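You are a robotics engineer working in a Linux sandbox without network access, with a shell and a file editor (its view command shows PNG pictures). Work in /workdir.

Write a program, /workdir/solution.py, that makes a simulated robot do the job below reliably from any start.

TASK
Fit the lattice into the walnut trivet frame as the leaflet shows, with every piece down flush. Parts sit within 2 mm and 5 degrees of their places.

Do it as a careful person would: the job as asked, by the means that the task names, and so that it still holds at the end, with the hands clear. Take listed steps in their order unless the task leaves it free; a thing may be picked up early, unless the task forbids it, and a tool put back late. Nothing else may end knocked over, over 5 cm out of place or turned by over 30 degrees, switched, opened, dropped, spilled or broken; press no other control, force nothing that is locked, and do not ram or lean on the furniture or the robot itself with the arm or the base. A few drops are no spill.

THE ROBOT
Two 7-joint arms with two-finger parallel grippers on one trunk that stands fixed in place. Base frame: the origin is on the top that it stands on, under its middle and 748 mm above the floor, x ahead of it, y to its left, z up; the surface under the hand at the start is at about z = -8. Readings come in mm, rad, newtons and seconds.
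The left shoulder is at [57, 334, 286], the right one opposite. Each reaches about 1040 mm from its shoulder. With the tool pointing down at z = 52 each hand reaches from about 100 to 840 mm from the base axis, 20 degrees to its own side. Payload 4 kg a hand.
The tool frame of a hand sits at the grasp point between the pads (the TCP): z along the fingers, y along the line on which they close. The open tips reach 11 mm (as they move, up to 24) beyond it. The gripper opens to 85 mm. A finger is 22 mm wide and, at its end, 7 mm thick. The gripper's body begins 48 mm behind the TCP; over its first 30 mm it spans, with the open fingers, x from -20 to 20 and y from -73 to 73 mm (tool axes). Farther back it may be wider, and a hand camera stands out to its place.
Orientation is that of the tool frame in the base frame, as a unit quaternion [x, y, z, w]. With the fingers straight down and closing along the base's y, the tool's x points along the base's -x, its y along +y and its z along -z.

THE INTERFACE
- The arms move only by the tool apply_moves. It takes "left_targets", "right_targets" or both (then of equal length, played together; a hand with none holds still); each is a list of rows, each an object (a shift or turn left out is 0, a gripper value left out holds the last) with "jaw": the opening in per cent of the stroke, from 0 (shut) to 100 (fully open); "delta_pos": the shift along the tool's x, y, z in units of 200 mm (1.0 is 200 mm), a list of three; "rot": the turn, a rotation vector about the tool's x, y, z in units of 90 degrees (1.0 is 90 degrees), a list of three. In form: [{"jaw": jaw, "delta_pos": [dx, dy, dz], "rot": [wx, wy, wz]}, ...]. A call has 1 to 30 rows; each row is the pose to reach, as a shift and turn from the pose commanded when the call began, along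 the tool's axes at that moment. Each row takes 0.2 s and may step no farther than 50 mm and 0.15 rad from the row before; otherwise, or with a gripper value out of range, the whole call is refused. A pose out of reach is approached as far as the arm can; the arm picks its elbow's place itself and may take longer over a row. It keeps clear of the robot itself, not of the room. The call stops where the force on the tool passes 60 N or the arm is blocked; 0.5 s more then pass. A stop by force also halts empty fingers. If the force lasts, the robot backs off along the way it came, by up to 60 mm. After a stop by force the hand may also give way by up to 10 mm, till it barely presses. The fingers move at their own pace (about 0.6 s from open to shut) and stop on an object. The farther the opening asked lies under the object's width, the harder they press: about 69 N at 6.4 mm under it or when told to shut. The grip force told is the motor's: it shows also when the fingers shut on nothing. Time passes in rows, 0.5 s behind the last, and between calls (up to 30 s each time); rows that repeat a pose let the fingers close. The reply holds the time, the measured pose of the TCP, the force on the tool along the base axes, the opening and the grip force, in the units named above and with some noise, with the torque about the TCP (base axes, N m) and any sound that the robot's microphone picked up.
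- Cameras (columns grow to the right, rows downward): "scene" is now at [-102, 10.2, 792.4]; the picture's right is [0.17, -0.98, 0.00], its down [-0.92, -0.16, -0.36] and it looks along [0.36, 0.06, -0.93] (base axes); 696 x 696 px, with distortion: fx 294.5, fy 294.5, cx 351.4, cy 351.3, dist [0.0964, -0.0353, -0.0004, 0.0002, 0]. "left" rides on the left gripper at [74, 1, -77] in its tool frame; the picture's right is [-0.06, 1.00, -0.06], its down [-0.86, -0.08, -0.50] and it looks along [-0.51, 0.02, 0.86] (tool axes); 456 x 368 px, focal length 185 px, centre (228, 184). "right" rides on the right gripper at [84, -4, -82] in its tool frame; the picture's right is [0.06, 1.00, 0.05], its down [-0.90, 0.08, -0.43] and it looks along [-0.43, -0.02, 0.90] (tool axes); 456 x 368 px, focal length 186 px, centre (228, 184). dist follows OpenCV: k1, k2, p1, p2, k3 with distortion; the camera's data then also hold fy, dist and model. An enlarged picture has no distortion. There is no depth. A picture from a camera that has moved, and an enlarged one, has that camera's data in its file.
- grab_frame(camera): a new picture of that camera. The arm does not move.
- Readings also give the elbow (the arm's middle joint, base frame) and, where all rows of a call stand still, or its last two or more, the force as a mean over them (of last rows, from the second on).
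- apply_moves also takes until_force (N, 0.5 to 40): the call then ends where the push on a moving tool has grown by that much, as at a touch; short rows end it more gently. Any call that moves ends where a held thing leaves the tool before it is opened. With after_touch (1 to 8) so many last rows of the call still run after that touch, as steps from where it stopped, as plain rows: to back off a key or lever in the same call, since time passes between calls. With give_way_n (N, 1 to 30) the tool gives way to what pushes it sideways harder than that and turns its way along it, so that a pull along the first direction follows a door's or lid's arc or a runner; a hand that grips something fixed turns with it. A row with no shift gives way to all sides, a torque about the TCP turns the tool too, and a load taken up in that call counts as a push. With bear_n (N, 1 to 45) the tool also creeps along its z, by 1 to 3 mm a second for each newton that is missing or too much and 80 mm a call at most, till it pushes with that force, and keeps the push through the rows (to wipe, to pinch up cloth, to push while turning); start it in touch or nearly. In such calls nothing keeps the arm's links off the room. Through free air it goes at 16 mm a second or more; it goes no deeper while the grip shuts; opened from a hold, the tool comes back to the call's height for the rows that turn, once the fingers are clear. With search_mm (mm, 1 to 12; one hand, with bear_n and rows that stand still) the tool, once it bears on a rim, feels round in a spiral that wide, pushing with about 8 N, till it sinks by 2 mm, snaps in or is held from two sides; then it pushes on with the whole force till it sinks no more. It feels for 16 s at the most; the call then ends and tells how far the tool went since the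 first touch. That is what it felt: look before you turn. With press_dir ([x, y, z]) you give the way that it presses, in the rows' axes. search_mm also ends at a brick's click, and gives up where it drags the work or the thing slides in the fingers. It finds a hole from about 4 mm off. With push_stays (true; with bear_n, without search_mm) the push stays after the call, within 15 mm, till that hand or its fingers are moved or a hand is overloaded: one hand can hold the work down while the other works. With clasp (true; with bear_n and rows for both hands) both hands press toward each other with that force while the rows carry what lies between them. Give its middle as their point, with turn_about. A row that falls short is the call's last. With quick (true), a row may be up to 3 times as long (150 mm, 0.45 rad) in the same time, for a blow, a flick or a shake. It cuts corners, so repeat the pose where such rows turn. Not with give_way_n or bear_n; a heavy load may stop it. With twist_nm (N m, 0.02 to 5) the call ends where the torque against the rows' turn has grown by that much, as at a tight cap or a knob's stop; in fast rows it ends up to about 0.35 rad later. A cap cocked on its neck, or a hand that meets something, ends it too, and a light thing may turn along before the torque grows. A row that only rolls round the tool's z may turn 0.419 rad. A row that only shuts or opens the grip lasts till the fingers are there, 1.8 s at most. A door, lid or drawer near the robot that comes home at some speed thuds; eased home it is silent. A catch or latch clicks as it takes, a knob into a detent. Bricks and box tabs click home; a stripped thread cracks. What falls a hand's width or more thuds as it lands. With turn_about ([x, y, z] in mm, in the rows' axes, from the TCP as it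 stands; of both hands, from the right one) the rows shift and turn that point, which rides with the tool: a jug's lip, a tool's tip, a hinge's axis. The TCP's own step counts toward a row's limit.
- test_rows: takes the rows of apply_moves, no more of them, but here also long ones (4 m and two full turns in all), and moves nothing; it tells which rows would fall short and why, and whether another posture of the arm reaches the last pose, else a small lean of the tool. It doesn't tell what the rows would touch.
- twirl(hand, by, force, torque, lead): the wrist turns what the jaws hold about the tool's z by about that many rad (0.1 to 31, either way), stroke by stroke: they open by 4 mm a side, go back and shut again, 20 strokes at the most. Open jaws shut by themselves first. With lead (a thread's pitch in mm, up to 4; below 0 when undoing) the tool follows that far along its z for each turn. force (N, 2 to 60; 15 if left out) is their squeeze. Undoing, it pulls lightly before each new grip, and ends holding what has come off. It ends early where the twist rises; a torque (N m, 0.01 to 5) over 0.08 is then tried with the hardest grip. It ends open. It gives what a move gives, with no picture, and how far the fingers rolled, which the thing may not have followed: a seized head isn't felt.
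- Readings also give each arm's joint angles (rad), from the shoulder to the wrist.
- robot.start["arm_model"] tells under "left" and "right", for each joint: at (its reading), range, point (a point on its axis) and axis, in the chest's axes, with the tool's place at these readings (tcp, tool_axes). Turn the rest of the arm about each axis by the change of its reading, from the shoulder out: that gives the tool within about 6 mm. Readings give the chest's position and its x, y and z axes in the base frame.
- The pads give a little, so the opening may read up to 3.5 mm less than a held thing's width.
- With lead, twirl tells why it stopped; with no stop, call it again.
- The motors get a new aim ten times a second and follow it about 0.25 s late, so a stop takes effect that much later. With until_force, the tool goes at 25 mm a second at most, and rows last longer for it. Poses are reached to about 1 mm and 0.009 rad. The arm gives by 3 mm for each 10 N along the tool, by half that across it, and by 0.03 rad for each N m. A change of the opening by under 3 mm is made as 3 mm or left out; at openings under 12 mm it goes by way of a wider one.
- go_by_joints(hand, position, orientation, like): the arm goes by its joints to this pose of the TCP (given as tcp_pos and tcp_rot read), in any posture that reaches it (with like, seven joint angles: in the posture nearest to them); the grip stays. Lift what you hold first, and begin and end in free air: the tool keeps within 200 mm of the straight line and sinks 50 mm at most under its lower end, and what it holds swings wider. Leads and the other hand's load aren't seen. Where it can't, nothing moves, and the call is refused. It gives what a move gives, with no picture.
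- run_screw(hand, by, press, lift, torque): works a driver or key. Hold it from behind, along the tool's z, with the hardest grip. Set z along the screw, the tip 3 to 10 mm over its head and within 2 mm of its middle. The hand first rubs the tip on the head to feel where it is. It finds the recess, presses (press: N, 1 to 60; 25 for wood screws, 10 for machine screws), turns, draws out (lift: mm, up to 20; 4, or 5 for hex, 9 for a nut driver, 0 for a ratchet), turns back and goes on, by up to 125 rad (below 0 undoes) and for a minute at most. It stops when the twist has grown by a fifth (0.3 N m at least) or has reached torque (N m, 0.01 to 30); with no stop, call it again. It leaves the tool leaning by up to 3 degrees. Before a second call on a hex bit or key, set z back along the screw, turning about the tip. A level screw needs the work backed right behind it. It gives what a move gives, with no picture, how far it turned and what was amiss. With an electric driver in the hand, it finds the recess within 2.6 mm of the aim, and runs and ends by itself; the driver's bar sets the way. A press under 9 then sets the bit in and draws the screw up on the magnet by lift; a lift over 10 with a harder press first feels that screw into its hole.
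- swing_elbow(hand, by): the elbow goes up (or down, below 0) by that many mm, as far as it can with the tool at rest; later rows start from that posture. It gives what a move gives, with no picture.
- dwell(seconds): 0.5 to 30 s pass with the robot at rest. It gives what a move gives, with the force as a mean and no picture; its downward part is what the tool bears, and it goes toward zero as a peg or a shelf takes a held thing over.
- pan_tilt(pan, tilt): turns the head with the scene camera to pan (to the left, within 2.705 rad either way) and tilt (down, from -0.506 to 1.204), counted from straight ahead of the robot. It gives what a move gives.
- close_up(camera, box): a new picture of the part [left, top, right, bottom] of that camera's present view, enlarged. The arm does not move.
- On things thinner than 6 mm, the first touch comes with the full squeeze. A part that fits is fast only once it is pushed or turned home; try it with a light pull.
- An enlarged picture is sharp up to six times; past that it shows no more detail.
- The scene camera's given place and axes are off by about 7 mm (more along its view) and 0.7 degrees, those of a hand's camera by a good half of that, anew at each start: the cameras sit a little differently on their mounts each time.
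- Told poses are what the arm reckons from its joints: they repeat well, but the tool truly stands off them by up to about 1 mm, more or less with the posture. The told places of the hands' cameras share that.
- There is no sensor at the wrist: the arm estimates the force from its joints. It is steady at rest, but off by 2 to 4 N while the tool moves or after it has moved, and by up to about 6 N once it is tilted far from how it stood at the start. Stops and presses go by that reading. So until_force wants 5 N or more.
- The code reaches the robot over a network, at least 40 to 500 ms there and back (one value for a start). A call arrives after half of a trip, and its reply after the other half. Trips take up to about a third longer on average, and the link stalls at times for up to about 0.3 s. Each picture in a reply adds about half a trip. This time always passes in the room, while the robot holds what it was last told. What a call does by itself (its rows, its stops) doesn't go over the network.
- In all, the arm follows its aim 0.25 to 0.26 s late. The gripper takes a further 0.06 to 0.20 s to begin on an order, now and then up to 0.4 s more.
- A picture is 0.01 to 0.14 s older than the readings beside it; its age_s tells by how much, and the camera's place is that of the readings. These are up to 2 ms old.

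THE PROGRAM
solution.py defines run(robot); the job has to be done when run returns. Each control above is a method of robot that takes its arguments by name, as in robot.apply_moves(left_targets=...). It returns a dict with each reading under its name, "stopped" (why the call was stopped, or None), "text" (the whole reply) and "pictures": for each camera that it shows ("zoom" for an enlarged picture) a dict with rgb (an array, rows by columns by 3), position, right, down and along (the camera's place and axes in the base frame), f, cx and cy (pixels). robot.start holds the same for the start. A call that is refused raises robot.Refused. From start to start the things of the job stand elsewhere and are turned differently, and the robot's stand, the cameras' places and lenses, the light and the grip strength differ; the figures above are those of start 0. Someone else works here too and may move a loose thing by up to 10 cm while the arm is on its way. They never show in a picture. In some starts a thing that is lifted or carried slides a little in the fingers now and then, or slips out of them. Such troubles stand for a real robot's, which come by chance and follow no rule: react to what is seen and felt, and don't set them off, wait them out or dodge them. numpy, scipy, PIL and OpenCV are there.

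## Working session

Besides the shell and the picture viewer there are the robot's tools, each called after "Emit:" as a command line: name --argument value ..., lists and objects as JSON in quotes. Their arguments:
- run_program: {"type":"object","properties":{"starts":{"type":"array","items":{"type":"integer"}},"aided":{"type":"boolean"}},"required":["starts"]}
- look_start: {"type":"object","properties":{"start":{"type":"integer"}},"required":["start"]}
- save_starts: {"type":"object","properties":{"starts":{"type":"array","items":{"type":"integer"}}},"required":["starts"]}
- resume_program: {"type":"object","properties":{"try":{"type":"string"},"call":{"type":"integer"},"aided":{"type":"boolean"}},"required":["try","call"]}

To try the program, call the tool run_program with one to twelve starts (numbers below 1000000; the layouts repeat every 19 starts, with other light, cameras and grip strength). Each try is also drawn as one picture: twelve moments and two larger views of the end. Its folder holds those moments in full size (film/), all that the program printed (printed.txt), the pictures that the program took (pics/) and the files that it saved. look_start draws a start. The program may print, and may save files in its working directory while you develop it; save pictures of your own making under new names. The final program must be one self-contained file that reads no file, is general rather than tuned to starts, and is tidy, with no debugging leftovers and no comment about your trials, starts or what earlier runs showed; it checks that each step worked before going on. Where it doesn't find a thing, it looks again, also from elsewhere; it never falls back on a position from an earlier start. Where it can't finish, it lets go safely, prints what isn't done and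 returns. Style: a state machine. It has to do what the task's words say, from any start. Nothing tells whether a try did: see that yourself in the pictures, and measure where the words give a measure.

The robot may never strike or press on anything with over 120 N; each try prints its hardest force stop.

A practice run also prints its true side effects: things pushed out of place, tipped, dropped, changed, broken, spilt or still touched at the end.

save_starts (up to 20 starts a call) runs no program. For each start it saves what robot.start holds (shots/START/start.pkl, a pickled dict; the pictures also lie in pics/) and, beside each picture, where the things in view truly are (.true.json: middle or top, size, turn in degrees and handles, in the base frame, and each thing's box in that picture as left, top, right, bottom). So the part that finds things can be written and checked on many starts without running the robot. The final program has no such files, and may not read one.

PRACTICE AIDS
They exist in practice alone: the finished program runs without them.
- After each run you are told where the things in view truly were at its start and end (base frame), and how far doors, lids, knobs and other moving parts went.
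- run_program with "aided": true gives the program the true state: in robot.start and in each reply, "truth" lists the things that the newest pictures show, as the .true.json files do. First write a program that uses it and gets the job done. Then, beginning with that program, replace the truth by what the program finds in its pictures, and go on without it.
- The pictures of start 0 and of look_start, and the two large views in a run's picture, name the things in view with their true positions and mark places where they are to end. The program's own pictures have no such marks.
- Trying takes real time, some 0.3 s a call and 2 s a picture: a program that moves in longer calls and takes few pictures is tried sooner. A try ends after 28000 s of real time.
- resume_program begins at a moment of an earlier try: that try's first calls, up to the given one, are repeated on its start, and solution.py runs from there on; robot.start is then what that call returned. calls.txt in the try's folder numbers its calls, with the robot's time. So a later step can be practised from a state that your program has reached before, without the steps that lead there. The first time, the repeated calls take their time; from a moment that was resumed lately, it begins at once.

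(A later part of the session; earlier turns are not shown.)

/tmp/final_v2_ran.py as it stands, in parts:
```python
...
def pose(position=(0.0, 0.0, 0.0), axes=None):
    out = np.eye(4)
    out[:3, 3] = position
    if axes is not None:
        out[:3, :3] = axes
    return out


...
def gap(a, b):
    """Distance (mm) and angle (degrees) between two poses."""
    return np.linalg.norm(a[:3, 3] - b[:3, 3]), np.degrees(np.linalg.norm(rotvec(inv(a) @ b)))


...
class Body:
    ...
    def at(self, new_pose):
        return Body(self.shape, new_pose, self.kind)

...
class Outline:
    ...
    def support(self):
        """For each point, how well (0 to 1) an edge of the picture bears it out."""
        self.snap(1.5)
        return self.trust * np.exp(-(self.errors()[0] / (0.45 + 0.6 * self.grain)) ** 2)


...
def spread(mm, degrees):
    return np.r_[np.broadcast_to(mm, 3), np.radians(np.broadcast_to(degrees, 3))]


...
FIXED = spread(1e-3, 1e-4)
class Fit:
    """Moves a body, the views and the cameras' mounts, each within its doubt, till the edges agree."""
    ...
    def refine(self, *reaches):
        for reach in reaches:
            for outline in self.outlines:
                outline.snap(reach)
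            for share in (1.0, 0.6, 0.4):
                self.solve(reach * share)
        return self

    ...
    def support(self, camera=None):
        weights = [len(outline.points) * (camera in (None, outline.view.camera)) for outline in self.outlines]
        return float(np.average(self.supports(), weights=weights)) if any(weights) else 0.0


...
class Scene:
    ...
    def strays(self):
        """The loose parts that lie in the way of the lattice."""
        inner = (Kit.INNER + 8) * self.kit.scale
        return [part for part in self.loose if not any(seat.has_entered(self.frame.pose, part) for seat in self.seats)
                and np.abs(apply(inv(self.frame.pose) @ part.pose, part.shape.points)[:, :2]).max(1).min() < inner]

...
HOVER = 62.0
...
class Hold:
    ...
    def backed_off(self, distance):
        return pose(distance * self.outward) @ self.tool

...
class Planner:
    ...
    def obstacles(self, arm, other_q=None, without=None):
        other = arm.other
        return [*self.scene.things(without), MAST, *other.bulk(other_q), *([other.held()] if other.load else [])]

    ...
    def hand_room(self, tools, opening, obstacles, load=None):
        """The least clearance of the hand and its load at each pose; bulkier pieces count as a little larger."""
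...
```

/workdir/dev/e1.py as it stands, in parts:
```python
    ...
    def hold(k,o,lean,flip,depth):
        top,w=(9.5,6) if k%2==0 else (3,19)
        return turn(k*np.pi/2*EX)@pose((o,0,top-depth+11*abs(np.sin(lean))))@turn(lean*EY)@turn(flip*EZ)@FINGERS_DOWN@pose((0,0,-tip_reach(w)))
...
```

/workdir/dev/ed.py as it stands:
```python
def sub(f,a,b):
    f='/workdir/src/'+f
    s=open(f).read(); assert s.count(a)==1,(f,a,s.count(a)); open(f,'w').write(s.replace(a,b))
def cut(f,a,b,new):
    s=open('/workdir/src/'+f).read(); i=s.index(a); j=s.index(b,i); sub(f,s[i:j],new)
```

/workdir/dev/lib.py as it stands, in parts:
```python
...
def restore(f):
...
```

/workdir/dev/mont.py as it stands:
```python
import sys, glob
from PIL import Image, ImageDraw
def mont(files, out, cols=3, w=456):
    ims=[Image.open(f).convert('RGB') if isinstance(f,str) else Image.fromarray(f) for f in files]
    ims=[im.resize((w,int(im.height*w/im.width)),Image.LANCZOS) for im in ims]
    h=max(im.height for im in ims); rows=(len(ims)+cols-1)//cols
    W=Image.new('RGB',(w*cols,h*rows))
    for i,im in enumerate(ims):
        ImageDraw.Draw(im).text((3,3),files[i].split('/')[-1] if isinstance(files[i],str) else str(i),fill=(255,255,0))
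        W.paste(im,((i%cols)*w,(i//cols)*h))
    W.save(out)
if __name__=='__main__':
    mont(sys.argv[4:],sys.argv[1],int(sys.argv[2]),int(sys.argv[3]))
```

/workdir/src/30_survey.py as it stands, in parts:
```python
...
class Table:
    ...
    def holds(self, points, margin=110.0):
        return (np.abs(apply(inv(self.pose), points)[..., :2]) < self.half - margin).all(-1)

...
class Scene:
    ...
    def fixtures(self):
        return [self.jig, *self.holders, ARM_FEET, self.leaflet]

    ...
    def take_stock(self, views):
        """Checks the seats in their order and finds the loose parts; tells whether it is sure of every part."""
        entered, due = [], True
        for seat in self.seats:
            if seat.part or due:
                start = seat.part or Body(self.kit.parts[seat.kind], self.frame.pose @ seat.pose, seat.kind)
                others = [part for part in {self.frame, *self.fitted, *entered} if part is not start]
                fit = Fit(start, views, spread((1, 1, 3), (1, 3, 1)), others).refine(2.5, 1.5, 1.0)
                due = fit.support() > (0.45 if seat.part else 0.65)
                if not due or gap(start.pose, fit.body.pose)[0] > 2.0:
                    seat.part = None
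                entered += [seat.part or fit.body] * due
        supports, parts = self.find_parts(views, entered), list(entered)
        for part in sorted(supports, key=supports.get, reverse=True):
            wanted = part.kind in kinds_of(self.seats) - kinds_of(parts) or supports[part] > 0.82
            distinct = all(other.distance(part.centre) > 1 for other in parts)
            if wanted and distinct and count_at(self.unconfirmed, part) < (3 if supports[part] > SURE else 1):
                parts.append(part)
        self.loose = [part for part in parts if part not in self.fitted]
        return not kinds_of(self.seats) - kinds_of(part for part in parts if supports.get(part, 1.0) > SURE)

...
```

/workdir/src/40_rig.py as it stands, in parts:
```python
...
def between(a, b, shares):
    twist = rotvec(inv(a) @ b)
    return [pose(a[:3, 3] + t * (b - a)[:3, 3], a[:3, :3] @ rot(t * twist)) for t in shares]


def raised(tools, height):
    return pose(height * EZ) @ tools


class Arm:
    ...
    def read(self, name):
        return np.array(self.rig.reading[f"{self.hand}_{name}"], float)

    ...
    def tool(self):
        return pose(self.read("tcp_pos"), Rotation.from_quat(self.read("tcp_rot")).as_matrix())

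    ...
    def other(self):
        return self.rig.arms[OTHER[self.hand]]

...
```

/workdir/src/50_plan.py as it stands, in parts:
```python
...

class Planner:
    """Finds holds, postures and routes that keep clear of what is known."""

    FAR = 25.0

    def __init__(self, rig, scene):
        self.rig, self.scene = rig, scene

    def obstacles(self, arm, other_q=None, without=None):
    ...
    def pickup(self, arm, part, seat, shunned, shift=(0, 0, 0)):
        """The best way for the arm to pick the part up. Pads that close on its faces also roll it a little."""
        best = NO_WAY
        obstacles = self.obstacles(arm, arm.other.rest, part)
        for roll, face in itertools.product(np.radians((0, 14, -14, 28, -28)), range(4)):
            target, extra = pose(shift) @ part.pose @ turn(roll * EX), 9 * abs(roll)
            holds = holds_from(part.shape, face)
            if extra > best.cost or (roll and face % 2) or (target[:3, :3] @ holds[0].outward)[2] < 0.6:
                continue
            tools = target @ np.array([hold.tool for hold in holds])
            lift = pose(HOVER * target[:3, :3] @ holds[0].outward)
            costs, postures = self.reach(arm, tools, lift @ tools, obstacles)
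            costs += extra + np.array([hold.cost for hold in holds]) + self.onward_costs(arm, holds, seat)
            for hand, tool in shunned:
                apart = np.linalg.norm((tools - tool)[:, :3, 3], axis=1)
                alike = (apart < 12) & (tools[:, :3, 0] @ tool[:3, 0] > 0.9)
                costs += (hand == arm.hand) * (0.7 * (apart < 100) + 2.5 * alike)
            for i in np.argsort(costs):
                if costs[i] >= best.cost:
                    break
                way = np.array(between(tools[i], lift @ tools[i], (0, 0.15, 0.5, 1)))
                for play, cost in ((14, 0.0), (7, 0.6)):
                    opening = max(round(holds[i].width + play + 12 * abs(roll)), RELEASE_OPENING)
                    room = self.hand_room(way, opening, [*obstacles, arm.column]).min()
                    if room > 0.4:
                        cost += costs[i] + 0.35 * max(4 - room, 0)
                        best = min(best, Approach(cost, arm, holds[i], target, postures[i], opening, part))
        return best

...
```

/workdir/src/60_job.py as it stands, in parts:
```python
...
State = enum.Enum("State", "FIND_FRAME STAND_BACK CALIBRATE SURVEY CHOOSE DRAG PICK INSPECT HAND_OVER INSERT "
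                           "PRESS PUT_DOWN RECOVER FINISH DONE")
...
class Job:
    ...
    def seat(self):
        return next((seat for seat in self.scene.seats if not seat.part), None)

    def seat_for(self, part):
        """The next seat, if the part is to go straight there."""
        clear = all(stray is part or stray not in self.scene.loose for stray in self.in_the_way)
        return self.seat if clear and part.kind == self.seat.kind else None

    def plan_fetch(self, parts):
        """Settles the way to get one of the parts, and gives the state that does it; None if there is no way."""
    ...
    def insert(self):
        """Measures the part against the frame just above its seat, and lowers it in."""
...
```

```bash
cd /workdir && d=runs/035_start50016; python3 dev/mont.py /tmp/m.jpg 2 900 $d/n125_pre.jpg $d/n129_pre.jpg $d/n133_pre.jpg runs/030_start30017/n068_pre.jpg; sed -n '/^class Kit/,$p' src/15_shapes.py; grep -h "!!" runs/02[4-7]_*/o.txt runs/03*/o.txt | sort | uniq -c | sort -rn
```

```text
class Kit:
    """The kit's proportions. Its size is measured on the frame, whose origin is the middle of its rim."""

    HEIGHT, THICK, PITCH = 19.0, 6.0, 62.0
    OUTER, INNER, FRAME_HEIGHT = 104.0, 90.0, 24.0
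    BOARD, BOARD_HEIGHT = 128.0, 12.0
    STRIP, BRACE, SLOT, BEVEL = 95.0, 39.0, 3.3, 1.2
    TAPER, TAPER_HEIGHT = 1.0, 2.3
    CLEAR_OF_NOTCHES = {"strip": (-62, 62), "red": (-18, 18), "cherry": (0,)}

    def __init__(self, scale):
        self.scale, self.height = scale, self.HEIGHT * scale
        self.rim_height = (self.FRAME_HEIGHT + self.BOARD_HEIGHT) * scale
        self.frame = self.shape(self.frame_pieces(), 6.0)
        self.jig = self.shape(self.frame_pieces() + self.jig_pieces(), 8.0)
        self.parts = {"strip": self.shape(self.strip_pieces(), 6.0),
                      "red": self.shape(self.notched_brace_pieces(), 4.0),
                      "cherry": self.shape([np.concatenate([self.brace_end(1), self.brace_end(-1)])], 4.0)}
        self.rim_spots = scale * np.concatenate([quarter(block((-62, 0, 62), (98,), (0,)), k) for k in range(4)])
        self.press_spots = {kind: scale * block(along, (0,), (0,)) for kind, along in self.CLEAR_OF_NOTCHES.items()}
        self.holders = [self.shape(self.holder_pieces(100, (-70, 70), 8, (-75, -25, 25, 75)), 10.0),
                        self.shape(self.holder_pieces(80, (-77, -27, 27, 77), 5, (-55, 0, 55)), 10.0)]

    def shape(self, pieces, spacing=None):
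        return Shape([piece * self.scale for piece in pieces], spacing)

    def slotted(self, end, y, z):
        near, far = self.PITCH / 2 - self.SLOT, self.PITCH / 2 + self.SLOT
        spans = (((-end, -far), (0, 1)), ((-near, near), (1, 1)), ((far, end), (1, 0)))
        return [bevelled(x, y, z, self.BEVEL, sides) for x, sides in spans]

    def frame_pieces(self):
        wall, back = (-self.HEIGHT, 0), self.STRIP + 0.7
        side = [block(self.OUTER, (back, self.OUTER), wall)] + self.slotted(back, (self.INNER, back), wall)
        floor = block(self.OUTER, self.OUTER, (-self.FRAME_HEIGHT, -self.HEIGHT))
        return [floor] + [quarter(piece, k) for k in range(4) for piece in side]

    def jig_pieces(self):
        top = -self.FRAME_HEIGHT
        cleat = block(60, (self.OUTER + 1, self.OUTER + 21), (top, top + 10))
        return [block(self.BOARD, self.BOARD, (top - self.BOARD_HEIGHT, top))] + [quarter(cleat, k) for k in range(4)]

    def strip_pieces(self):
        lower = block(self.STRIP, self.THICK / 2, (-self.HEIGHT / 2, 0))
        return [lower] + self.slotted(self.STRIP, self.THICK / 2, (0, self.HEIGHT / 2))

    def brace_end(self, sign):
        """Corners of a brace's pointed end, which is bevelled above and below."""
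        corners = []
        for inset, z in ((0, self.HEIGHT / 2 - self.TAPER_HEIGHT), (self.TAPER, self.HEIGHT / 2)):
            tip, half = self.BRACE - inset * np.sqrt(2), self.THICK / 2 - inset
            corners += [block((sign * tip,), (0,), z), block((sign * (tip - half),), half, z)]
        return np.concatenate(corners)

    def notched_brace_pieces(self):
        half, top = self.THICK / 2, self.HEIGHT / 2
        keel = np.concatenate([block(self.SLOT, half, (self.TAPER_HEIGHT - top, 0)),
                               block(self.SLOT, half - self.TAPER, (-top,))])
        cheek = np.concatenate([self.brace_end(1), block((self.SLOT,), half, top - self.TAPER_HEIGHT),
                                block((self.SLOT,), half - self.TAPER, (-top,)),
                                block((self.SLOT + self.BEVEL,), half - self.TAPER, (top,))])
        return [keel, cheek, cheek * (-1, 1, 1)]

    @staticmethod
    def holder_pieces(depth, ribs, width, slots):
        cuts = [-depth] + [slot + side for slot in slots for side in (-3.5, 3.5)] + [depth]
        return [block(105, depth, (0, 9))] + [block((rib - width, rib + width), span, (9, 16))
                                              for rib in ribs for span in zip(cuts[::2], cuts[1::2])]
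     27   !! Setback('the part slipped out of the fingers') 
     10   !! Setback("the part doesn't go into its seat") 
     10   !! Setback("the fingers didn't close on the part") 
      7   !! Setback("the part isn't seen in the fingers") 
      6   !! Setback('the left arm has no clear way') 
      4   !! Setback("the cameras don't agree on the frame") 
      3   !! Setback('the right arm has no clear way') 
      2   !! Setback('the fingers met something on the way down') 
```

View /tmp/m.jpg

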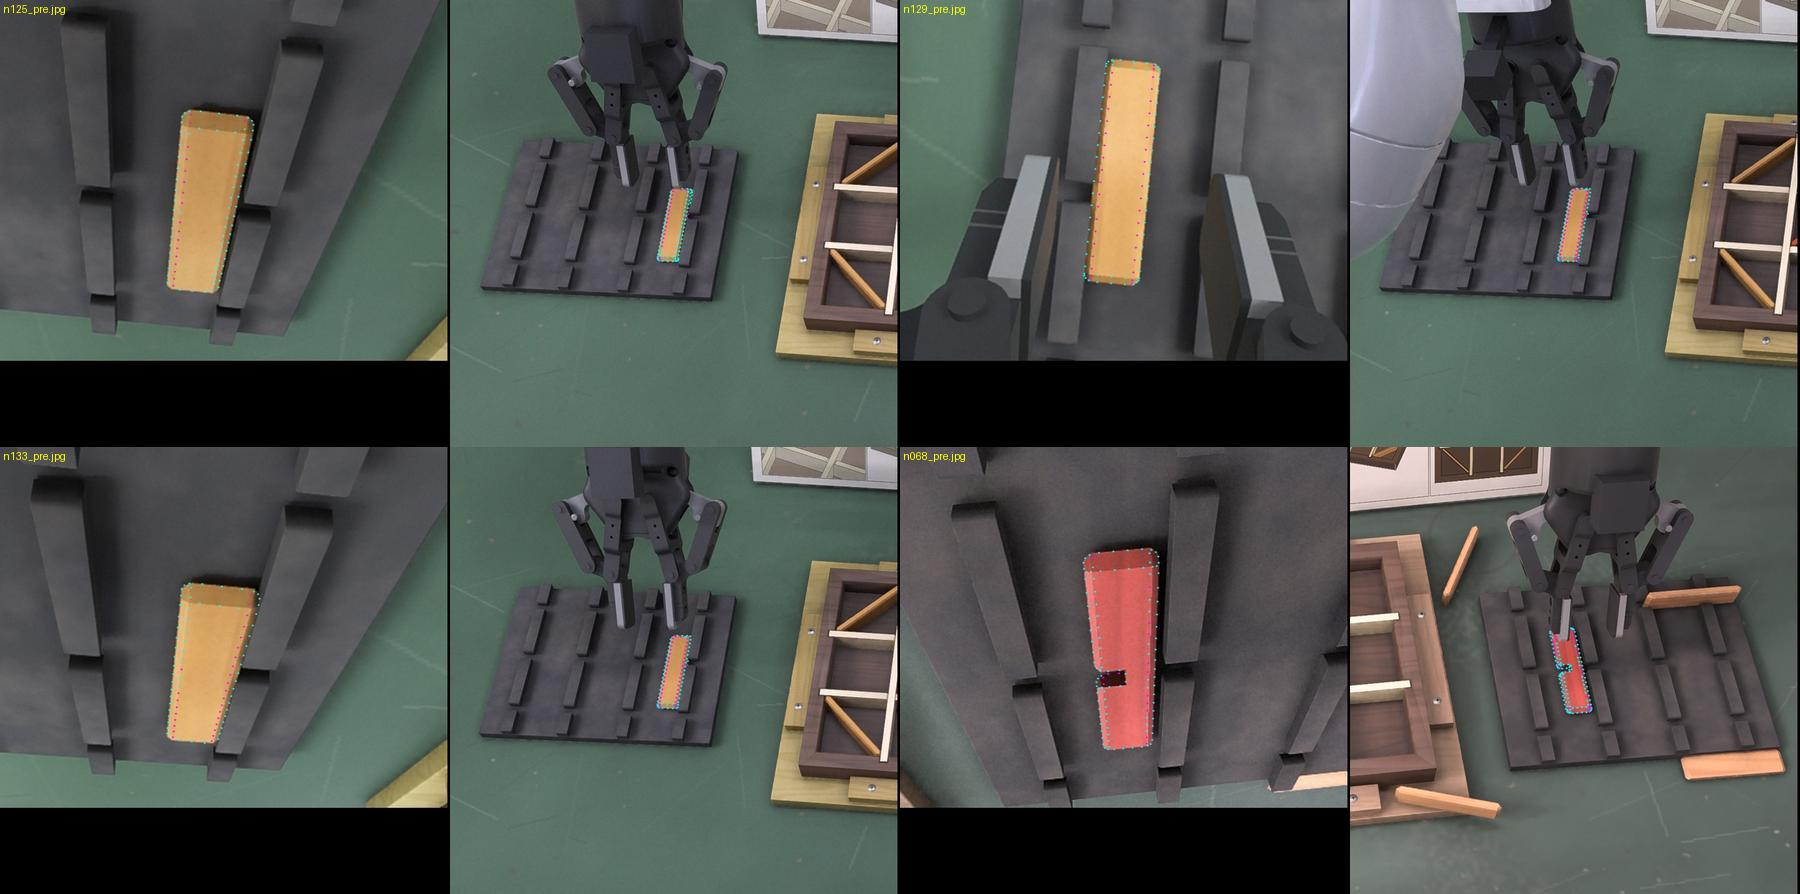

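```bash
cd /workdir && cat > /tmp/p.py <<'E'
exec(open('/workdir/dev/lib.py').read())
import re
# every pick that directly follows a survey: closed-finger clearance against its outcome
rows=[]
for d in sorted(glob.glob('runs/03[025]_*')+glob.glob('runs/027_*')):
    L=open(d+'/o.txt').read().split('\n')
    for f in sorted(glob.glob(d+'/n*_scene.pkl')):
        n=int(os.path.basename(f)[1:4])
        k=[i for i,l in enumerate(L) if l.startswith('  %03d pre'%(n+1))]
        if not k: continue
        out=next((l.strip() for l in L[k[0]:] if l.startswith(('  !!','INSPECT'))),'?')
        bad='close' in out or 'met' in out
        if not bad and n<12 and hash(d)%3: continue
        job,D=restore(f)
        job.in_the_way=job.scene.strays()
        parts=job.in_the_way or [p for p in job.scene.loose if p.kind==job.seat.kind]
        if job.plan_fetch(parts) is not State.PICK: print(d,n,'nopick',out); continue
        w=job.way; ob=job.planner.obstacles(w.arm,w.arm.other.rest,w.part)
        r=job.planner.hand_room((w.target@w.hold.backed_off(1.5))[None],w.hold.width,ob)[0]
        print(d[5:],n,'cost %.1f closed room %.1f'%(w.cost,r),out[:60],flush=True)
E
timeout 570 python3 /tmp/p.py; sed -n '/^class Fit/,/^def end_support/p' src/25_fit.py
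```

```text
027_start4015 119 cost 4.6 closed room 8.2 INSPECT t=775
027_start4015 130 cost 0.2 closed room 18.2 INSPECT t=882
027_start4019 5 cost 0.3 closed room 13.0 INSPECT t=171
027_start4023 42 cost 0.2 closed room 12.5 INSPECT t=409
027_start4024 5 cost 0.2 closed room 11.2 INSPECT t=137
027_start4025 21 cost 0.9 closed room 10.8 INSPECT t=319
027_start4025 110 cost 4.6 closed room 8.2 INSPECT t=832
027_start4026 105 cost 4.6 closed room 7.7 INSPECT t=668
027_start4027 5 cost 0.2 closed room 10.9 INSPECT t=159
027_start4027 68 cost 4.6 closed room 6.3 INSPECT t=534
030_start30008 47 cost 4.4 closed room 9.4 INSPECT t=427
030_start30009 54 cost 0.2 closed room 15.6 INSPECT t=402
030_start30009 102 cost 5.4 closed room 8.1 INSPECT t=658
030_start30009 120 cost 7.5 closed room 2.8 !! Setback("the fingers didn't close on the part")
030_start30009 128 cost 9.4 closed room 1.7 INSPECT t=891
030_start30015 5 cost 0.6 closed room 5.3 INSPECT t=136
030_start30015 53 cost 6.0 closed room 10.6 INSPECT t=420
030_start30017 6 cost 0.1 closed room 16.3 INSPECT t=166
030_start30017 67 cost 11.7 closed room 0.8 !! Setback("the fingers didn't close on the part")
030_start30017 71 cost 12.5 closed room 1.2 !! Setback('the fingers met something on the way down')
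030_start30017 75 cost 12.5 closed room 1.2 !! Setback("the fingers didn't close on the part")
030_start30017 83 cost 9.1 closed room 0.6 INSPECT t=723
030_start30017 132 cost 4.6 closed room 7.9 INSPECT t=973
030_start30019 8 cost 0.2 closed room 11.5 INSPECT t=345
030_start30019 58 cost 10.0 closed room 4.3 INSPECT t=752
030_start30019 80 cost 5.2 closed room 7.7 INSPECT t=1078
032_start30019 73 cost 5.2 closed room 5.1 INSPECT t=851
032_start30019 121 cost 0.1 closed room 16.3 INSPECT t=1300
032_start30038 68 cost 4.6 closed room 8.2 INSPECT t=553
032_start30057 74 cost 5.2 closed room 8.2 INSPECT t=788
032_start30076 9 cost 0.2 closed room 11.0 INSPECT t=278
032_start30076 24 cost 4.4 closed room 5.0 INSPECT t=366
032_start30076 50 cost 0.3 closed room 10.3 INSPECT t=668
032_start30076 65 cost 4.3 closed room 8.0 INSPECT t=746
032_start30076 103 cost 5.1 closed room 7.8 INSPECT t=1187
035_start50007 73 cost 6.5 closed room 1.2 INSPECT t=919
035_start50014 121 cost 9.4 closed room 3.7 INSPECT t=807
035_start50015 5 cost 1.2 closed room 17.9 INSPECT t=135
035_start50016 69 cost 4.8 closed room 7.3 INSPECT t=469
035_start50016 110 cost 6.6 closed room 3.8 INSPECT t=690
035_start50016 128 cost 8.9 closed room -0.0 !! Setback("the fingers didn't close on the part")
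035_start50016 132 cost 11.0 closed room 1.6 !! Setback("the fingers didn't close on the part")
035_start50016 140 cost 4.8 closed room 7.0 INSPECT t=977
035_start50018 39 cost 0.5 closed room 14.8 INSPECT t=468
035_start50018 54 cost 0.6 closed room 8.1 INSPECT t=577
035_start50021 43 cost 0.6 closed room 9.8 INSPECT t=424
035_start50021 60 cost 4.7 closed room 5.1 INSPECT t=564
035_start50021 114 cost 0.2 closed room 16.3 INSPECT t=935
035_start50024 105 cost 4.6 closed room 7.9 INSPECT t=618
035_start50025 51 cost 4.3 closed room 4.9 INSPECT t=668
035_start50025 112 cost 4.6 closed room 8.3 INSPECT t=1096
035_start50026 5 cost 0.2 closed room 10.1 !! Setback('the part slipped out of the fingers')
035_start50026 9 cost 0.2 closed room 10.3 !! Setback('the part slipped out of the fingers')
035_start50026 13 cost 0.2 closed room 10.3 !! Setback('the part slipped out of the fingers')
035_start50026 17 cost 4.7 closed room 9.2 INSPECT t=317
035_start50026 88 cost 4.9 closed room 4.1 INSPECT t=760
035_start50026 153 cost 0.2 closed room 9.5 ?
035_start50026 159 cost 0.2 closed room 9.9 ?
class Fit:
    """Moves a body, the views and the cameras' mounts, each within its doubt, till the edges agree."""

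    def __init__(self, body, views, doubt, others=(), view_doubt=spread(0.3, 0.04), mount_doubt=FIXED,
                 scale_doubt=1e-6):
        self.start, self.body, self.others = body, body, others
        self.origins = [view.pose for view in views]
        self.views = [replace(view) for view in views]
        self.cameras = sorted({view.camera for view in views})
        view_doubts = np.broadcast_to(view_doubt, (len(views), 6)).ravel()
        self.doubt = np.r_[doubt, scale_doubt, view_doubts, np.tile(mount_doubt, len(self.cameras))]
        self.x = np.zeros(len(self.doubt))
        self.trace()

    def view_slots(self, view):
        own = 7 + 6 * self.views.index(view)
        mount = 7 + 6 * (len(self.views) + self.cameras.index(view.camera))
        return np.arange(own, own + 6), np.arange(mount, mount + 6)

    def mount(self, camera):
        return nudge(self.x[7 + 6 * (len(self.views) + self.cameras.index(camera)):])

    def trace(self):
        outlines = [Outline(view, self.body, self.others) for view in self.views]
        self.outlines = [outline for outline in outlines if len(outline.points) >= 6]
        self.update()

    def update(self):
        self.body, self.scale = self.start.at(self.start.pose @ nudge(self.x)), 1 + self.x[6]
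        for view, origin in zip(self.views, self.origins):
            own, mount = self.view_slots(view)
            view.pose = origin @ nudge(self.x[own] + self.x[mount])
        for outline in self.outlines:
            outline.place(self.body.pose, self.scale)

    def solve(self, tolerance):
        matrix, vector = np.diag(self.doubt ** -2), -self.x * self.doubt ** -2
        for outline in self.outlines:
            error, slope = outline.errors()
            eye = -twist_slopes(outline.view.pose, outline.world, slope)
            size = (slope * (outline.world - self.body.centre)).sum(1)
            jac = np.c_[twist_slopes(self.body.pose, outline.world, slope), size, eye, eye]
            slots = np.concatenate([np.arange(7), *self.view_slots(outline.view)])
            weight = outline.trust * np.where(outline.outer, 1.0, 0.4) / (0.2 + outline.grain) ** 2
            weight /= (1 + (error / max(tolerance, 0.8 * outline.grain)) ** 2) ** 2
            # A light thing looks a little wider on a dark ground; such widening must not count as nearness.
            swell = np.sign((slope @ self.body.pose[:3, :3] * outline.outward).sum(1))
            swell = np.c_[swell, swell * outline.points[:, 0] / self.body.shape.half[0]]
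            pull = jac - swell @ np.linalg.solve(swell.T * weight @ swell + 4 * np.eye(2), swell.T * weight @ jac)
            matrix[np.ix_(slots, slots)] += pull.T * weight @ jac
            vector[slots] += pull.T * weight @ error
        self.x += np.linalg.solve(matrix, vector)
        self.update()

    def align(self, reach, degrees=0.0):
        for outline in self.outlines:
            outline.align(reach, np.radians(degrees))
        for tolerance in (100.0, reach, reach / 2):
            self.solve(tolerance)
        self.trace()
        return self

    def follow(self, view_poses):
        """Takes the edges from where each view, registered by itself, has the body."""
        self.outlines = [outline for outline in self.outlines if view_poses[self.views.index(outline.view)] is not None]
        for outline in self.outlines:
            registered = replace(outline.view, pose=view_poses[self.views.index(outline.view)])
            outline.targets, outline.trust = registered.project(outline.world)[0], np.ones(len(outline.world))
        for tolerance in (100.0, 100.0, 10.0):
            self.solve(tolerance)
        self.trace()
        return self

    def refine(self, *reaches):
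        for reach in reaches:
            for outline in self.outlines:
                outline.snap(reach)
            for share in (1.0, 0.6, 0.4):
                self.solve(reach * share)
        return self

    def supports(self):
        """For each view that shows the body, the share of its outline that the picture bears out."""
        return [np.average(o.support(), weights=np.where(o.outer, 1.0, 0.2)) for o in self.outlines]

    def support(self, camera=None):
        weights = [len(outline.points) * (camera in (None, outline.view.camera)) for outline in self.outlines]
        return float(np.average(self.supports(), weights=weights)) if any(weights) else 0.0


def register(view, body):
    """The pose in which the view fits the body best, tried from all sides; None if it doesn't fit."""
    ray, fits = body.centre - view.pose[:3, 3], [(0.5, None)]
    steps = np.array([*(20 * view.pose[:3, :2].T), 0.007 * ray + 4 * unit(ray)])
    starts = {*itertools.product((0,), (0,), range(-5, 6)), *itertools.product((0, 1, -1), (0, 1, -1), (0, 2, -2))}
    for shift in sorted(starts, key=np.linalg.norm) @ steps:
        fit = Fit(body.at(pose(shift) @ body.pose), [view], spread(15, (1, 1, 5)), view_doubt=FIXED)
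        fit.align(18, 3).refine(3, 2, 1.2, 0.8, 0.6)
        fits.append((fit.support(), body.pose @ inv(fit.body.pose) @ view.pose))
        if fits[-1][0] > 0.68:
            break
    return max(fits, key=lambda item: item[0])[1]


class Plan:
    """A top view of the area that holds the given points; rows run along the base's y, columns along its x."""

    def __init__(self, points, grain):
        self.grain, self.low = grain, points[:, :2].min(0)
        self.size = tuple((np.ptp(points[:, :2], axis=0) / grain).astype(int).tolist())

    def to_pixels(self, view, z):
        lens = np.array([[view.f, 0, view.centre[0]], [0, view.f, view.centre[1]], [0, 0, 1]])
        level = np.array([[self.grain, 0, self.low[0]], [0, self.grain, self.low[1]], [0, 0, z], [0, 0, 1]])
        return lens @ inv(view.pose)[:3] @ level

    def warp(self, view, image, z):
        return cv2.warpPerspective(image, self.to_pixels(view, z), self.size,
                                   flags=cv2.INTER_LINEAR | cv2.WARP_INVERSE_MAP)

    def unwarp(self, view, image, z):
        return cv2.warpPerspective(image, self.to_pixels(view, z), view.rgb.shape[1::-1])

    def place(self, column, row):
        return self.low + self.grain * np.stack([column, row], -1)

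    def cells(self, z):
        rows, columns = np.indices(self.size[::-1])
        return np.dstack([self.place(columns, rows), np.full(rows.shape, z)])

    def match(self, image, pattern, radius, yaws, method=cv2.TM_CCOEFF_NORMED):
        """Score, place and yaw at which pattern(x, y) fits the top view best."""
        n = int(radius / self.grain)
        y, x = np.mgrid[-n:n + 1, -n:n + 1] * self.grain
        image, found = np.pad(image, n, "edge"), []
        for yaw in yaws:
            c, s = np.cos(yaw), np.sin(yaw)
            scores = cv2.matchTemplate(image, np.float32(pattern(c * x + s * y, c * y - s * x)), method)
            _, score, _, (column, row) = cv2.minMaxLoc(scores)
            found.append((score, self.place(column, row), yaw))
        return max(found, key=lambda item: item[0])


WITHIN_REACH = block((0, 450, 900), (-700, 0, 700), (0,))
SURROUNDINGS = block((-500, 400, 1350), (-1050, 0, 1050), (0,))


def find_frame(view):
    """The frame's rough pose and size: a dark square in a rim of light wood. None if it isn't in view."""
    plan, rim = Plan(WITHIN_REACH, 3.0), Kit.FRAME_HEIGHT + Kit.BOARD_HEIGHT
    rgb = np.float32(plan.warp(view, cv2.blur(view.rgb, (3, 3)), Kit.BOARD_HEIGHT))
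    warmth = np.clip(rgb[..., 0] - rgb[..., 2], 0, 70) + np.random.default_rng(0).random(rgb.shape[:2], np.float32)
    found = []
    for scale in (0.91, 0.955, 1.0, 1.045, 1.09):
        def pattern(x, y):
            return np.interp(np.maximum(abs(x), abs(y)) / scale,
                             (Kit.OUTER, Kit.OUTER + 4, Kit.BOARD - 2, Kit.BOARD + 2), (0.3, 1, 1, 0))
        found.append((*plan.match(warmth, pattern, 165, np.radians(np.arange(-135, -45, 3))), scale))
    score, place, yaw, scale = max(found, key=lambda item: item[0])
    if score < 0.4:
        return None
    return pose((*place, rim * scale - 6)) @ turn(yaw * EZ), scale


def fit_jig(frame_pose, scale, views):
    """Fits the frame in its jig, its size and the cameras' mounts to the views."""
    jig = Body(Kit(scale).jig, frame_pose)
    fit = Fit(jig, views, spread((15, 15, 6), (0.01, 0.01, 5)), (), spread(0.5, 0.06), spread(5, 0.6), 0.05)
    return fit.follow([register(view, jig) for view in views]).refine(1.5, 1.0, 0.7)
```

```bash
cd /workdir && for f in runs/02[4-7]_*/o.txt runs/03*/o.txt; do awk -v f=$f '/^DRAG/{d=1; printf "%s: DRAG", f} d&&/ drag /{printf " %s %s", $3,$4} d&&/->/{sub(/.*cost/,"cost"); printf " %s",$0} d&&/!!/{print " " $0; d=0} d&&/^INSPECT/{print " ok"; d=0}' $f; done | cut -c1-220; for s in 50018 50025; do grep -B6 -A7 "didn't close\|met something" runs/035_start$s/o.txt | cut -c1-200; done
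```

```text
runs/025_start36/o.txt: DRAG [18.46 -7.7 cost 4.6 off 27 lean 0 w 19 open 33 ok
runs/026_start120/o.txt: DRAG [-18.85 6.69 cost 4.6 off -31 lean -0 w 20 open 34 ok
runs/026_start74/o.txt: DRAG [18.6 -7.36 cost 4.6 off 27 lean 0 w 19 open 33 ok
runs/027_start4015/o.txt: DRAG [-19. 6.25 cost 4.6 off 31 lean 0 w 20 open 34 ok
runs/027_start4025/o.txt: DRAG [-27.65 21.46 cost 4.6 off 30 lean -0 w 20 open 34 ok
runs/027_start4026/o.txt: DRAG [20. -0.41 cost 4.6 off 27 lean 0 w 19 open 33 ok
runs/027_start4027/o.txt: DRAG [100. 0.42 cost 4.7 off 28 lean -0 w 19 open 33 ok
runs/030_start30009/o.txt: DRAG [34.96 -1.74 cost 7.5 off -25 lean 0 w 18 open 32   !! Setback("the fingers didn't close on the part") 
runs/030_start30009/o.txt: DRAG [ 31.06 cost 9.4 off 22 lean 30 w 18 open 25 ok
runs/030_start30017/o.txt: DRAG [59.19 9.82 cost 9.1 off 22 lean 30 w 20 open 34 ok
runs/030_start30017/o.txt: DRAG [-26.44 22.93 cost 4.6 off 30 lean -0 w 20 open 34 ok
runs/030_start30019/o.txt: DRAG [99.84 -5.67 cost 5.2 off 28 lean 0 w 19 open 26 ok
runs/032_start30019/o.txt: DRAG [99.84 -5.7 cost 5.2 off 28 lean 0 w 19 open 26 ok
runs/032_start30038/o.txt: DRAG [-149.68 -9.78 cost 4.6 off -28 lean -0 w 19 open 33 ok
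runs/032_start30057/o.txt: DRAG [99.64 -8.47 cost 5.2 off 28 lean -0 w 19 open 33 ok
runs/032_start30076/o.txt: DRAG [99.96 -2.8 cost 5.2 off 28 lean -0 w 19 open 33 ok
runs/035_start50007/o.txt: DRAG [99.9 4.45 cost 6.5 off 28 lean -0 w 19 open 26 ok
runs/035_start50014/o.txt: DRAG [-18.95 6.41runs/035_start50014/o.txt: DRAG [-18.93 6.45 cost 9.4 off 22 lean 30 w 20 open 27 ok
runs/035_start50016/o.txt: DRAG [-99.88 4.86 cost 4.8 off 25 lean 0 w 18 open 32 ok
runs/035_start50016/o.txt: DRAG [-100. 0.3 cost 4.8 off 25 lean 0 w 18 open 32 ok
runs/035_start50024/o.txt: DRAG [-27.81 21.25 cost 4.6 off 30 lean -0 w 20 open 34 ok
runs/035_start50026/o.txt: DRAG [99.7 7.74 cost 5.2 off 28 lean -0 w 19 open 33 ok
  035 seated 0.92 0.00 <0.3 0.0 0.0|-0.0 -0.0 0.1> F [-1.  0.  1.] w 12.9
CHOOSE t=393
  -> left upper strip right [776.  28.  24.] cost 0.9 off -14 lean -15 w 6 open 20
PICK t=393
  036 pre 0.87 <-1.9 0.7 -0.8|0.1 -0.3 -0.0> F [-2.  0.  1.] w 20.1
  037 at <-0.2 0.3 0.3|0.1 0.0 -0.2> F [-1.  0.  0.] w 20.1
  !! Setback("the fingers didn't close on the part") 
RECOVER t=412
SURVEY t=415
  038 survey [0.73 0.67 0.75] 8 F [-0.  2. -1.] w 85.1
  parts s[787  27  13] s[785 -22  17] c[ 280 -113    0] r[223 -15   9] c[349 -73   0] c[454 191   0] r[ 196 -198    1] c[124  -9   0]
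  cpu 14
CHOOSE t=421
  -> left upper strip left [787.  27.  13.] cost 0.5 off 0 lean -15 w 6 open 20
--
  050 seated 0.94 -0.20 <-0.4 -0.1 0.0|0.1 -0.1 0.0> F [ 1. -2.  0.] w 12.9
CHOOSE t=509
  -> right upper strip left [785. -22.  17.] cost 0.8 off -14 lean -15 w 6 open 20
PICK t=509
  051 pre 0.68 <-4.2 -0.9 -0.9|0.1 -1.3 0.1> F [ 1. -1. -1.] w 20.1
  052 at <-0.4 -0.4 0.6|0.0 0.3 -0.1> F [ 2. -0.  0.] w 20.1
  !! Setback("the fingers didn't close on the part") 
RECOVER t=527
SURVEY t=530
  053 survey [0.72 0.67 0.76] 7 F [2. 0. 0.] w 85.1
  parts c[349 -73   0] c[454 191   0] r[223 -15   9] r[ 196 -198    1] s[796 -23   7] c[ 280 -113    0] c[124  -9   0]
  cpu 9
CHOOSE t=536
  -> right upper strip right [796. -23.   7.] cost 0.6 off 0 lean -15 w 6 open 20
  108 seated 0.84 -0.30 <0.0 0.4 0.1|-0.1 0.2 0.1> F [-0. -2. -0.] w 12.9
CHOOSE t=1003
  -> near left corner brace left [637. 172.   1.] cost 8.3 off 22 lean 30 w 19 open 26
PICK t=1003
  109 pre 0.85 <-0.2 0.1 -1.1|0.5 -0.2 -0.3> F [-1. -1.  2.] w 25.7
  110 at <4.5 -0.5 -7.3|0.3 0.0 -0.0> F [-2. -0.  2.] w 25.7
  !! Setback('the fingers met something on the way down') 
RECOVER t=1032
SURVEY t=1035
  111 survey [0.79 0.77 0.74] 2 F [-0.  0.  0.] w 85.0
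  parts c[676 210   1] c[637 172   1]
  cpu 13
CHOOSE t=1047
  -> near left corner brace left [676. 210.   1.] cost 5.3 off 27 lean 0 w 19 open 33
```

```bash
cd /workdir && cat > /tmp/p2.py <<'E'
exec(open('/workdir/dev/lib.py').read())
# the holds that were really tried: the hand stands HOVER above them when 'pre' is taken
res=[]
for d in sorted(glob.glob('runs/03[025]_*')+glob.glob('runs/027_*')):
    L=open(d+'/o.txt').read().split('\n')
    for f in sorted(glob.glob(d+'/n*_pre.pkl')):
        n=int(os.path.basename(f)[1:4]); k=[i for i,l in enumerate(L) if l.startswith('  %03d pre'%n)][0]
        out=next((l.strip() for l in L[k:] if l.startswith(('  !!','INSPECT','CHOOSE'))),'?')
        plan=next(l for l in L[k::-1] if '->' in l); w=int(plan.split(' w ')[1].split()[0]); op=int(plan.split('open ')[1]); cost=float(plan.split('cost ')[1].split()[0])
        if cost<1.5: continue
        job,D=restore(f); part=min(job.scene.loose,key=lambda p:np.linalg.norm(p.centre-D['start'][:3,3]))
        arm=min(job.arms,key=lambda a:np.linalg.norm(a.tool[:3,3]-part.centre))
        ax=part.pose[:3,1:3].T; up=ax[np.abs(ax[:,2]).argmax()]; up=up*np.sign(up[2])
        T=pose(-HOVER*up)@arm.tool; ob=job.planner.obstacles(arm,arm.other.rest,part)
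        r=[job.planner.hand_room((pose(1.5*up)@T)[None],x,ob)[0] for x in (op,(op+w)/2,w)]
        res.append((min(r),d[5:],n,cost,np.round(r,1),out[:50]))
for r in sorted(res,key=lambda r:r[0])[:22]: print(*r[1:])
print(len(res))
E
timeout 570 python3 /tmp/p2.py; sed -n '/^class Shape/,/^class Kit/p' src/15_shapes.py
```

```text
030_start30013 102 8.8 [-5.9 -5.6 -5.4] INSPECT t=586
027_start4021 102 8.7 [-5.5 -5.1 -4.8] INSPECT t=717
035_start50021 76 18.7 [-4.1 -4.1 -4.1] INSPECT t=668
027_start4022 65 18.9 [-1.7 -1.7 -1.7] INSPECT t=451
035_start50016 125 8.8 [ 0.2 -0.1 -0.2] !! Setback("the fingers didn't close on the part")
030_start30017 68 11.6 [0.5 0.2 0. ] !! Setback("the fingers didn't close on the part")
035_start50016 129 10.2 [0.7 0.4 0.2] !! Setback("the fingers didn't close on the part")
030_start30017 84 9.1 [0.9 0.4 0.3] INSPECT t=723
035_start50007 74 6.5 [0.5 0.7 1.3] INSPECT t=919
027_start4026 92 4.7 [0.5 2.  2.1] INSPECT t=563
035_start50016 111 6.6 [0.5 1.9 3.8] INSPECT t=690
030_start30017 76 14.7 [1.3 0.8 0.6] !! Setback("the fingers didn't close on the part")
030_start30017 72 13.8 [0.7 0.8 1. ] !! Setback('the fingers met something on the way d
035_start50025 127 8.4 [0.8 2.4 3.5] INSPECT t=1196
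030_start30015 100 3.0 [0.9 1.9 2.8] INSPECT t=659
030_start30009 121 7.5 [1.4 0.9 3.3] !! Setback("the fingers didn't close on the part")
035_start50018 21 5.7 [1.  3.  4.5] INSPECT t=313
035_start50014 122 9.4 [1.2 2.6 4.2] INSPECT t=807
035_start50022 92 3.0 [1.2 1.6 2.6] INSPECT t=586
035_start50025 109 8.3 [1.3 2.8 3.9] !! Setback('the fingers met something on the way d
035_start50016 133 14.9 [2.2 1.7 1.3] !! Setback("the fingers didn't close on the part")
030_start30012 102 5.2 [2.4 1.8 1.4] INSPECT t=575
99
class Shape:
    """A union of convex pieces, with points along the edges that a picture can show."""

    def __init__(self, pieces, spacing=None):
        self.pieces = [np.asarray(piece, float) for piece in pieces]
        self.corners = np.concatenate(self.pieces)
        self.half = np.ptp(self.corners, axis=0) / 2
        self.middle = self.corners.min(0) + self.half
        faces = [np.unique(ConvexHull(piece).equations.round(5) + 0.0, axis=0) for piece in self.pieces]
        self.planes = np.array([np.resize(face, (max(map(len, faces)), 4)) for face in faces])
        if spacing:
            edges = [edge for piece, face in zip(self.pieces, faces) for edge in self.edges_of(piece, face, spacing)]
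            self.points, self.tangents, self.normals = (np.concatenate(column) for column in zip(*edges))

    def edges_of(self, piece, faces, spacing):
        on = np.abs(piece @ faces[:, :3].T + faces[:, 3]) < 0.02
        for i, j in itertools.combinations(range(len(faces)), 2):
            ends, normals = piece[on[:, i] & on[:, j]], faces[[i, j], :3]
            if len(ends) < 2 or normals[0] @ normals[1] > 0.99:
                continue
            tangent = unit(np.cross(*normals))
            a, b = ends[np.argmin(ends @ tangent)], ends[np.argmax(ends @ tangent)]
            length = np.linalg.norm(b - a)
            if length < 2.5:
                continue
            count = max(2, round(length / spacing))
            points = a + np.outer((np.arange(count) + 0.5) / count, b - a)
            real = np.ones(count, bool)
            for normal, other in (normals, normals[::-1]):
                beyond = points + 0.3 * unit(other - (other @ normal) * normal)
                real &= (self.distance(beyond - 0.03 * normal) > 0) | (self.distance(beyond + 0.03 * normal) < 0)
            yield points[real], np.tile(tangent, (real.sum(), 1)), np.tile(normals, (real.sum(), 1, 1))

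    def distance(self, points):
        """A lower bound of the points' distances from the shape, below zero inside it."""
        flat = points.reshape(-1, 3)
        bound = np.linalg.norm(np.maximum(np.abs(flat - self.middle) - self.half, 0), axis=1)
        near = bound < (15 if len(self.pieces) > 3 else np.inf)
        sides = flat[near] @ self.planes[..., :3].transpose(1, 2, 0) + self.planes[..., 3].T[:, None]
        bound[near] = np.maximum(sides.max(0).min(-1), np.where(bound[near] > 0, bound[near], -np.inf))
        return bound.reshape(points.shape[:-1])

    def hides(self, points, eye, grown=-0.15):
        """Which points have the shape between them and the eye; what is right at the eye is its own housing."""
        normals, offsets = self.planes[..., :3].transpose(1, 2, 0), self.planes[..., 3].T[:, None] - grown
        near, far = points @ normals + offsets, eye[None] @ normals + offsets
        cut = near / np.where(near == far, 1e-9, near - far)
        enter = np.where(near > 0, np.where(far > 0, 2.0, cut), 0.0).max(0)
        leave = np.where((near <= 0) & (far > 0), cut, 1.0).min(0)
        return (enter < np.minimum(leave, 1 - 30 / np.linalg.norm(points - eye, axis=1, keepdims=True))).any(-1)


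@dataclass(eq=False)
class Body:
    shape: Shape
    pose: np.ndarray
    kind: str = ""

    @property
    def centre(self):
        return self.pose[:3, 3]

    def corners(self, margin=0.0):
        low, high = self.shape.corners.min(0) - margin, self.shape.corners.max(0) + margin
        return apply(self.pose, block(*zip(low, high)))

    def distance(self, points):
        return self.shape.distance(apply(inv(self.pose), points))

    def hides(self, points, eye, grown=-0.15):
        back = inv(self.pose)
        return self.shape.hides(apply(back, points), apply(back, eye), grown)

    def at(self, new_pose):
        return Body(self.shape, new_pose, self.kind)

    def paint(self, view, image, value):
        for piece in self.shape.pieces:
            pixels, depth = view.project(apply(self.pose, piece))
            if depth.min() > 5:
                cv2.fillConvexPoly(image, cv2.convexHull(np.int32(pixels * 8)), value, shift=3)


def bevelled(x, y, z, bevel, sides):
    """A box whose top edges at the given ends (low x, high x) are bevelled."""
    top = (x[0] + bevel * sides[0], x[1] - bevel * sides[1])
    return np.concatenate([block(x, y, (z[0], z[1] - bevel)), block(top, y, (z[1],))])


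class Kit:
```

```bash
cd /workdir && cp src/50_plan.py /tmp/old_plan.py && cp src/30_survey.py /tmp/old_survey.py && python3 - <<'E'
import sys; sys.path.insert(0,'dev')
from ed import sub
sub('50_plan.py','''                    break
                way = np.array(between(''','''                    break
                if self.hand_room(raised(tools[[i]], 1), holds[i].width, self.scene.fixtures())[0] < 0.4:
                    continue
                way = np.array(between(''')
sub('30_survey.py','''        entered, due = [], True
        for seat in self.seats:
            if seat.part or due:
                start = seat.part or Body(self.kit.parts[seat.kind], self.frame.pose @ seat.pose, seat.kind)
                others = [part for part in {self.frame, *self.fitted, *entered} if part is not start]
''','''        frame = Fit(self.frame, views, spread((2, 2, 0.3), (0.05, 0.05, 1)), self.fitted, FIXED).refine(2.5, 1.5, 1.0).body
        entered, due = [], True
        for seat in self.seats:
            if seat.part or due:
                start = Body(self.kit.parts[seat.kind], frame.pose @ seat.pose, seat.kind)
                others = [part for part in {frame, *self.fitted, *entered} if part is not seat.part]
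''')
E
cat > /tmp/p3.py <<'E'
exec(open('/workdir/dev/lib.py').read())
A=[];B=[];S=[]
for f in sorted(glob.glob('runs/03[025]_*/n*_survey.pkl')+glob.glob('runs/027_*/n*_survey.pkl')):
    job,D=restore(f); sc=job.scene; views=D['VF']
    if not sc.fitted: continue
    frame = Fit(sc.frame, views, spread((2, 2, 0.3), (0.05, 0.05, 1)), sc.fitted, FIXED).refine(2.5, 1.5, 1.0).body
    a=[];b=[];s=[]
    for seat in sc.seats:
        if seat.part:
            for out,start,fr in ((a,seat.part,sc.frame),(b,seat.part.at(frame.pose@seat.pose),frame)):
                fit=Fit(start,views,spread((1,1,3),(1,3,1)),[p for p in (fr,*sc.fitted) if p is not seat.part]).refine(2.5,1.5,1.0)
                out.append(gap(start.pose,fit.body.pose)[0])
            s.append(fit.support())
    A.append(max(a));B.append(max(b));S.append(min(s))
    if max(a)>1.6 or max(b)>1.2 or min(s)<.6: print(f[5:],'old %.2f new %.2f support %.2f'%(max(a),max(b),min(s)),np.round(gap(frame.pose,sc.frame.pose),2),flush=True)
print(len(A),np.percentile(A,(50,90,100)),np.percentile(B,(50,90,100)),min(S))
E
cat > /tmp/p4.py <<'E'
exec(open('/workdir/dev/lib.py').read())
New=Planner
src=open('/tmp/old_plan.py').read(); exec(src[src.index('class Planner'):].replace('class Planner','class Old'))
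n0=0
for d in sorted(glob.glob('runs/03[025]_*')+glob.glob('runs/027_*')):
    L=open(d+'/o.txt').read().split('\n')
    for f in sorted(glob.glob(d+'/n*_pre.pkl')):
        n=int(os.path.basename(f)[1:4]); k=[i for i,l in enumerate(L) if l.startswith('  %03d pre'%n)][0]
        out=next((l.strip() for l in L[k:] if l.startswith(('  !!','INSPECT','CHOOSE'))),'?')
        plan=next(l for l in L[k::-1] if '->' in l); cost=float(plan.split('cost ')[1].split()[0])
        if cost<1.5 and n%7: continue
        job,D=restore(f); part=min(job.scene.loose,key=lambda p:np.linalg.norm(p.centre-D['start'][:3,3]))
        arm=min(job.arms,key=lambda a:np.linalg.norm(a.tool[:3,3]-part.centre))
        c=[P(job.rig,job.scene).pickup(arm,part,job.seat_for(part),[]).cost for P in (Old,New)]; n0+=1
        if abs(c[0]-c[1])>.05: print(d[5:],n,np.round(c,1),out[:50],flush=True)
print(n0)
E
export OMP_NUM_THREADS=1 OPENBLAS_NUM_THREADS=1
(timeout 570 python3 /tmp/p3.py > /tmp/p3.txt 2>&1 &) ; timeout 570 python3 /tmp/p4.py; cat /tmp/p3.txt
```

```text
035_start50016 129 [ 9.  11.2] !! Setback("the fingers didn't close on the part")
139
035_start50026/n087_survey.pkl old 1.83 new 0.46 support 0.82 [0.53 0.05]
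035_start50026/n152_survey.pkl old 1.93 new 0.43 support 0.77 [0.47 0.03]
035_start50026/n158_survey.pkl old 1.96 new 0.44 support 0.78 [0.47 0.03]
035_start50026/n164_survey.pkl old 1.93 new 0.54 support 0.77 [0.48 0.02]
86 [0.89 1.27 1.96] [0.53 0.78 1.13] 0.747866133478527
```

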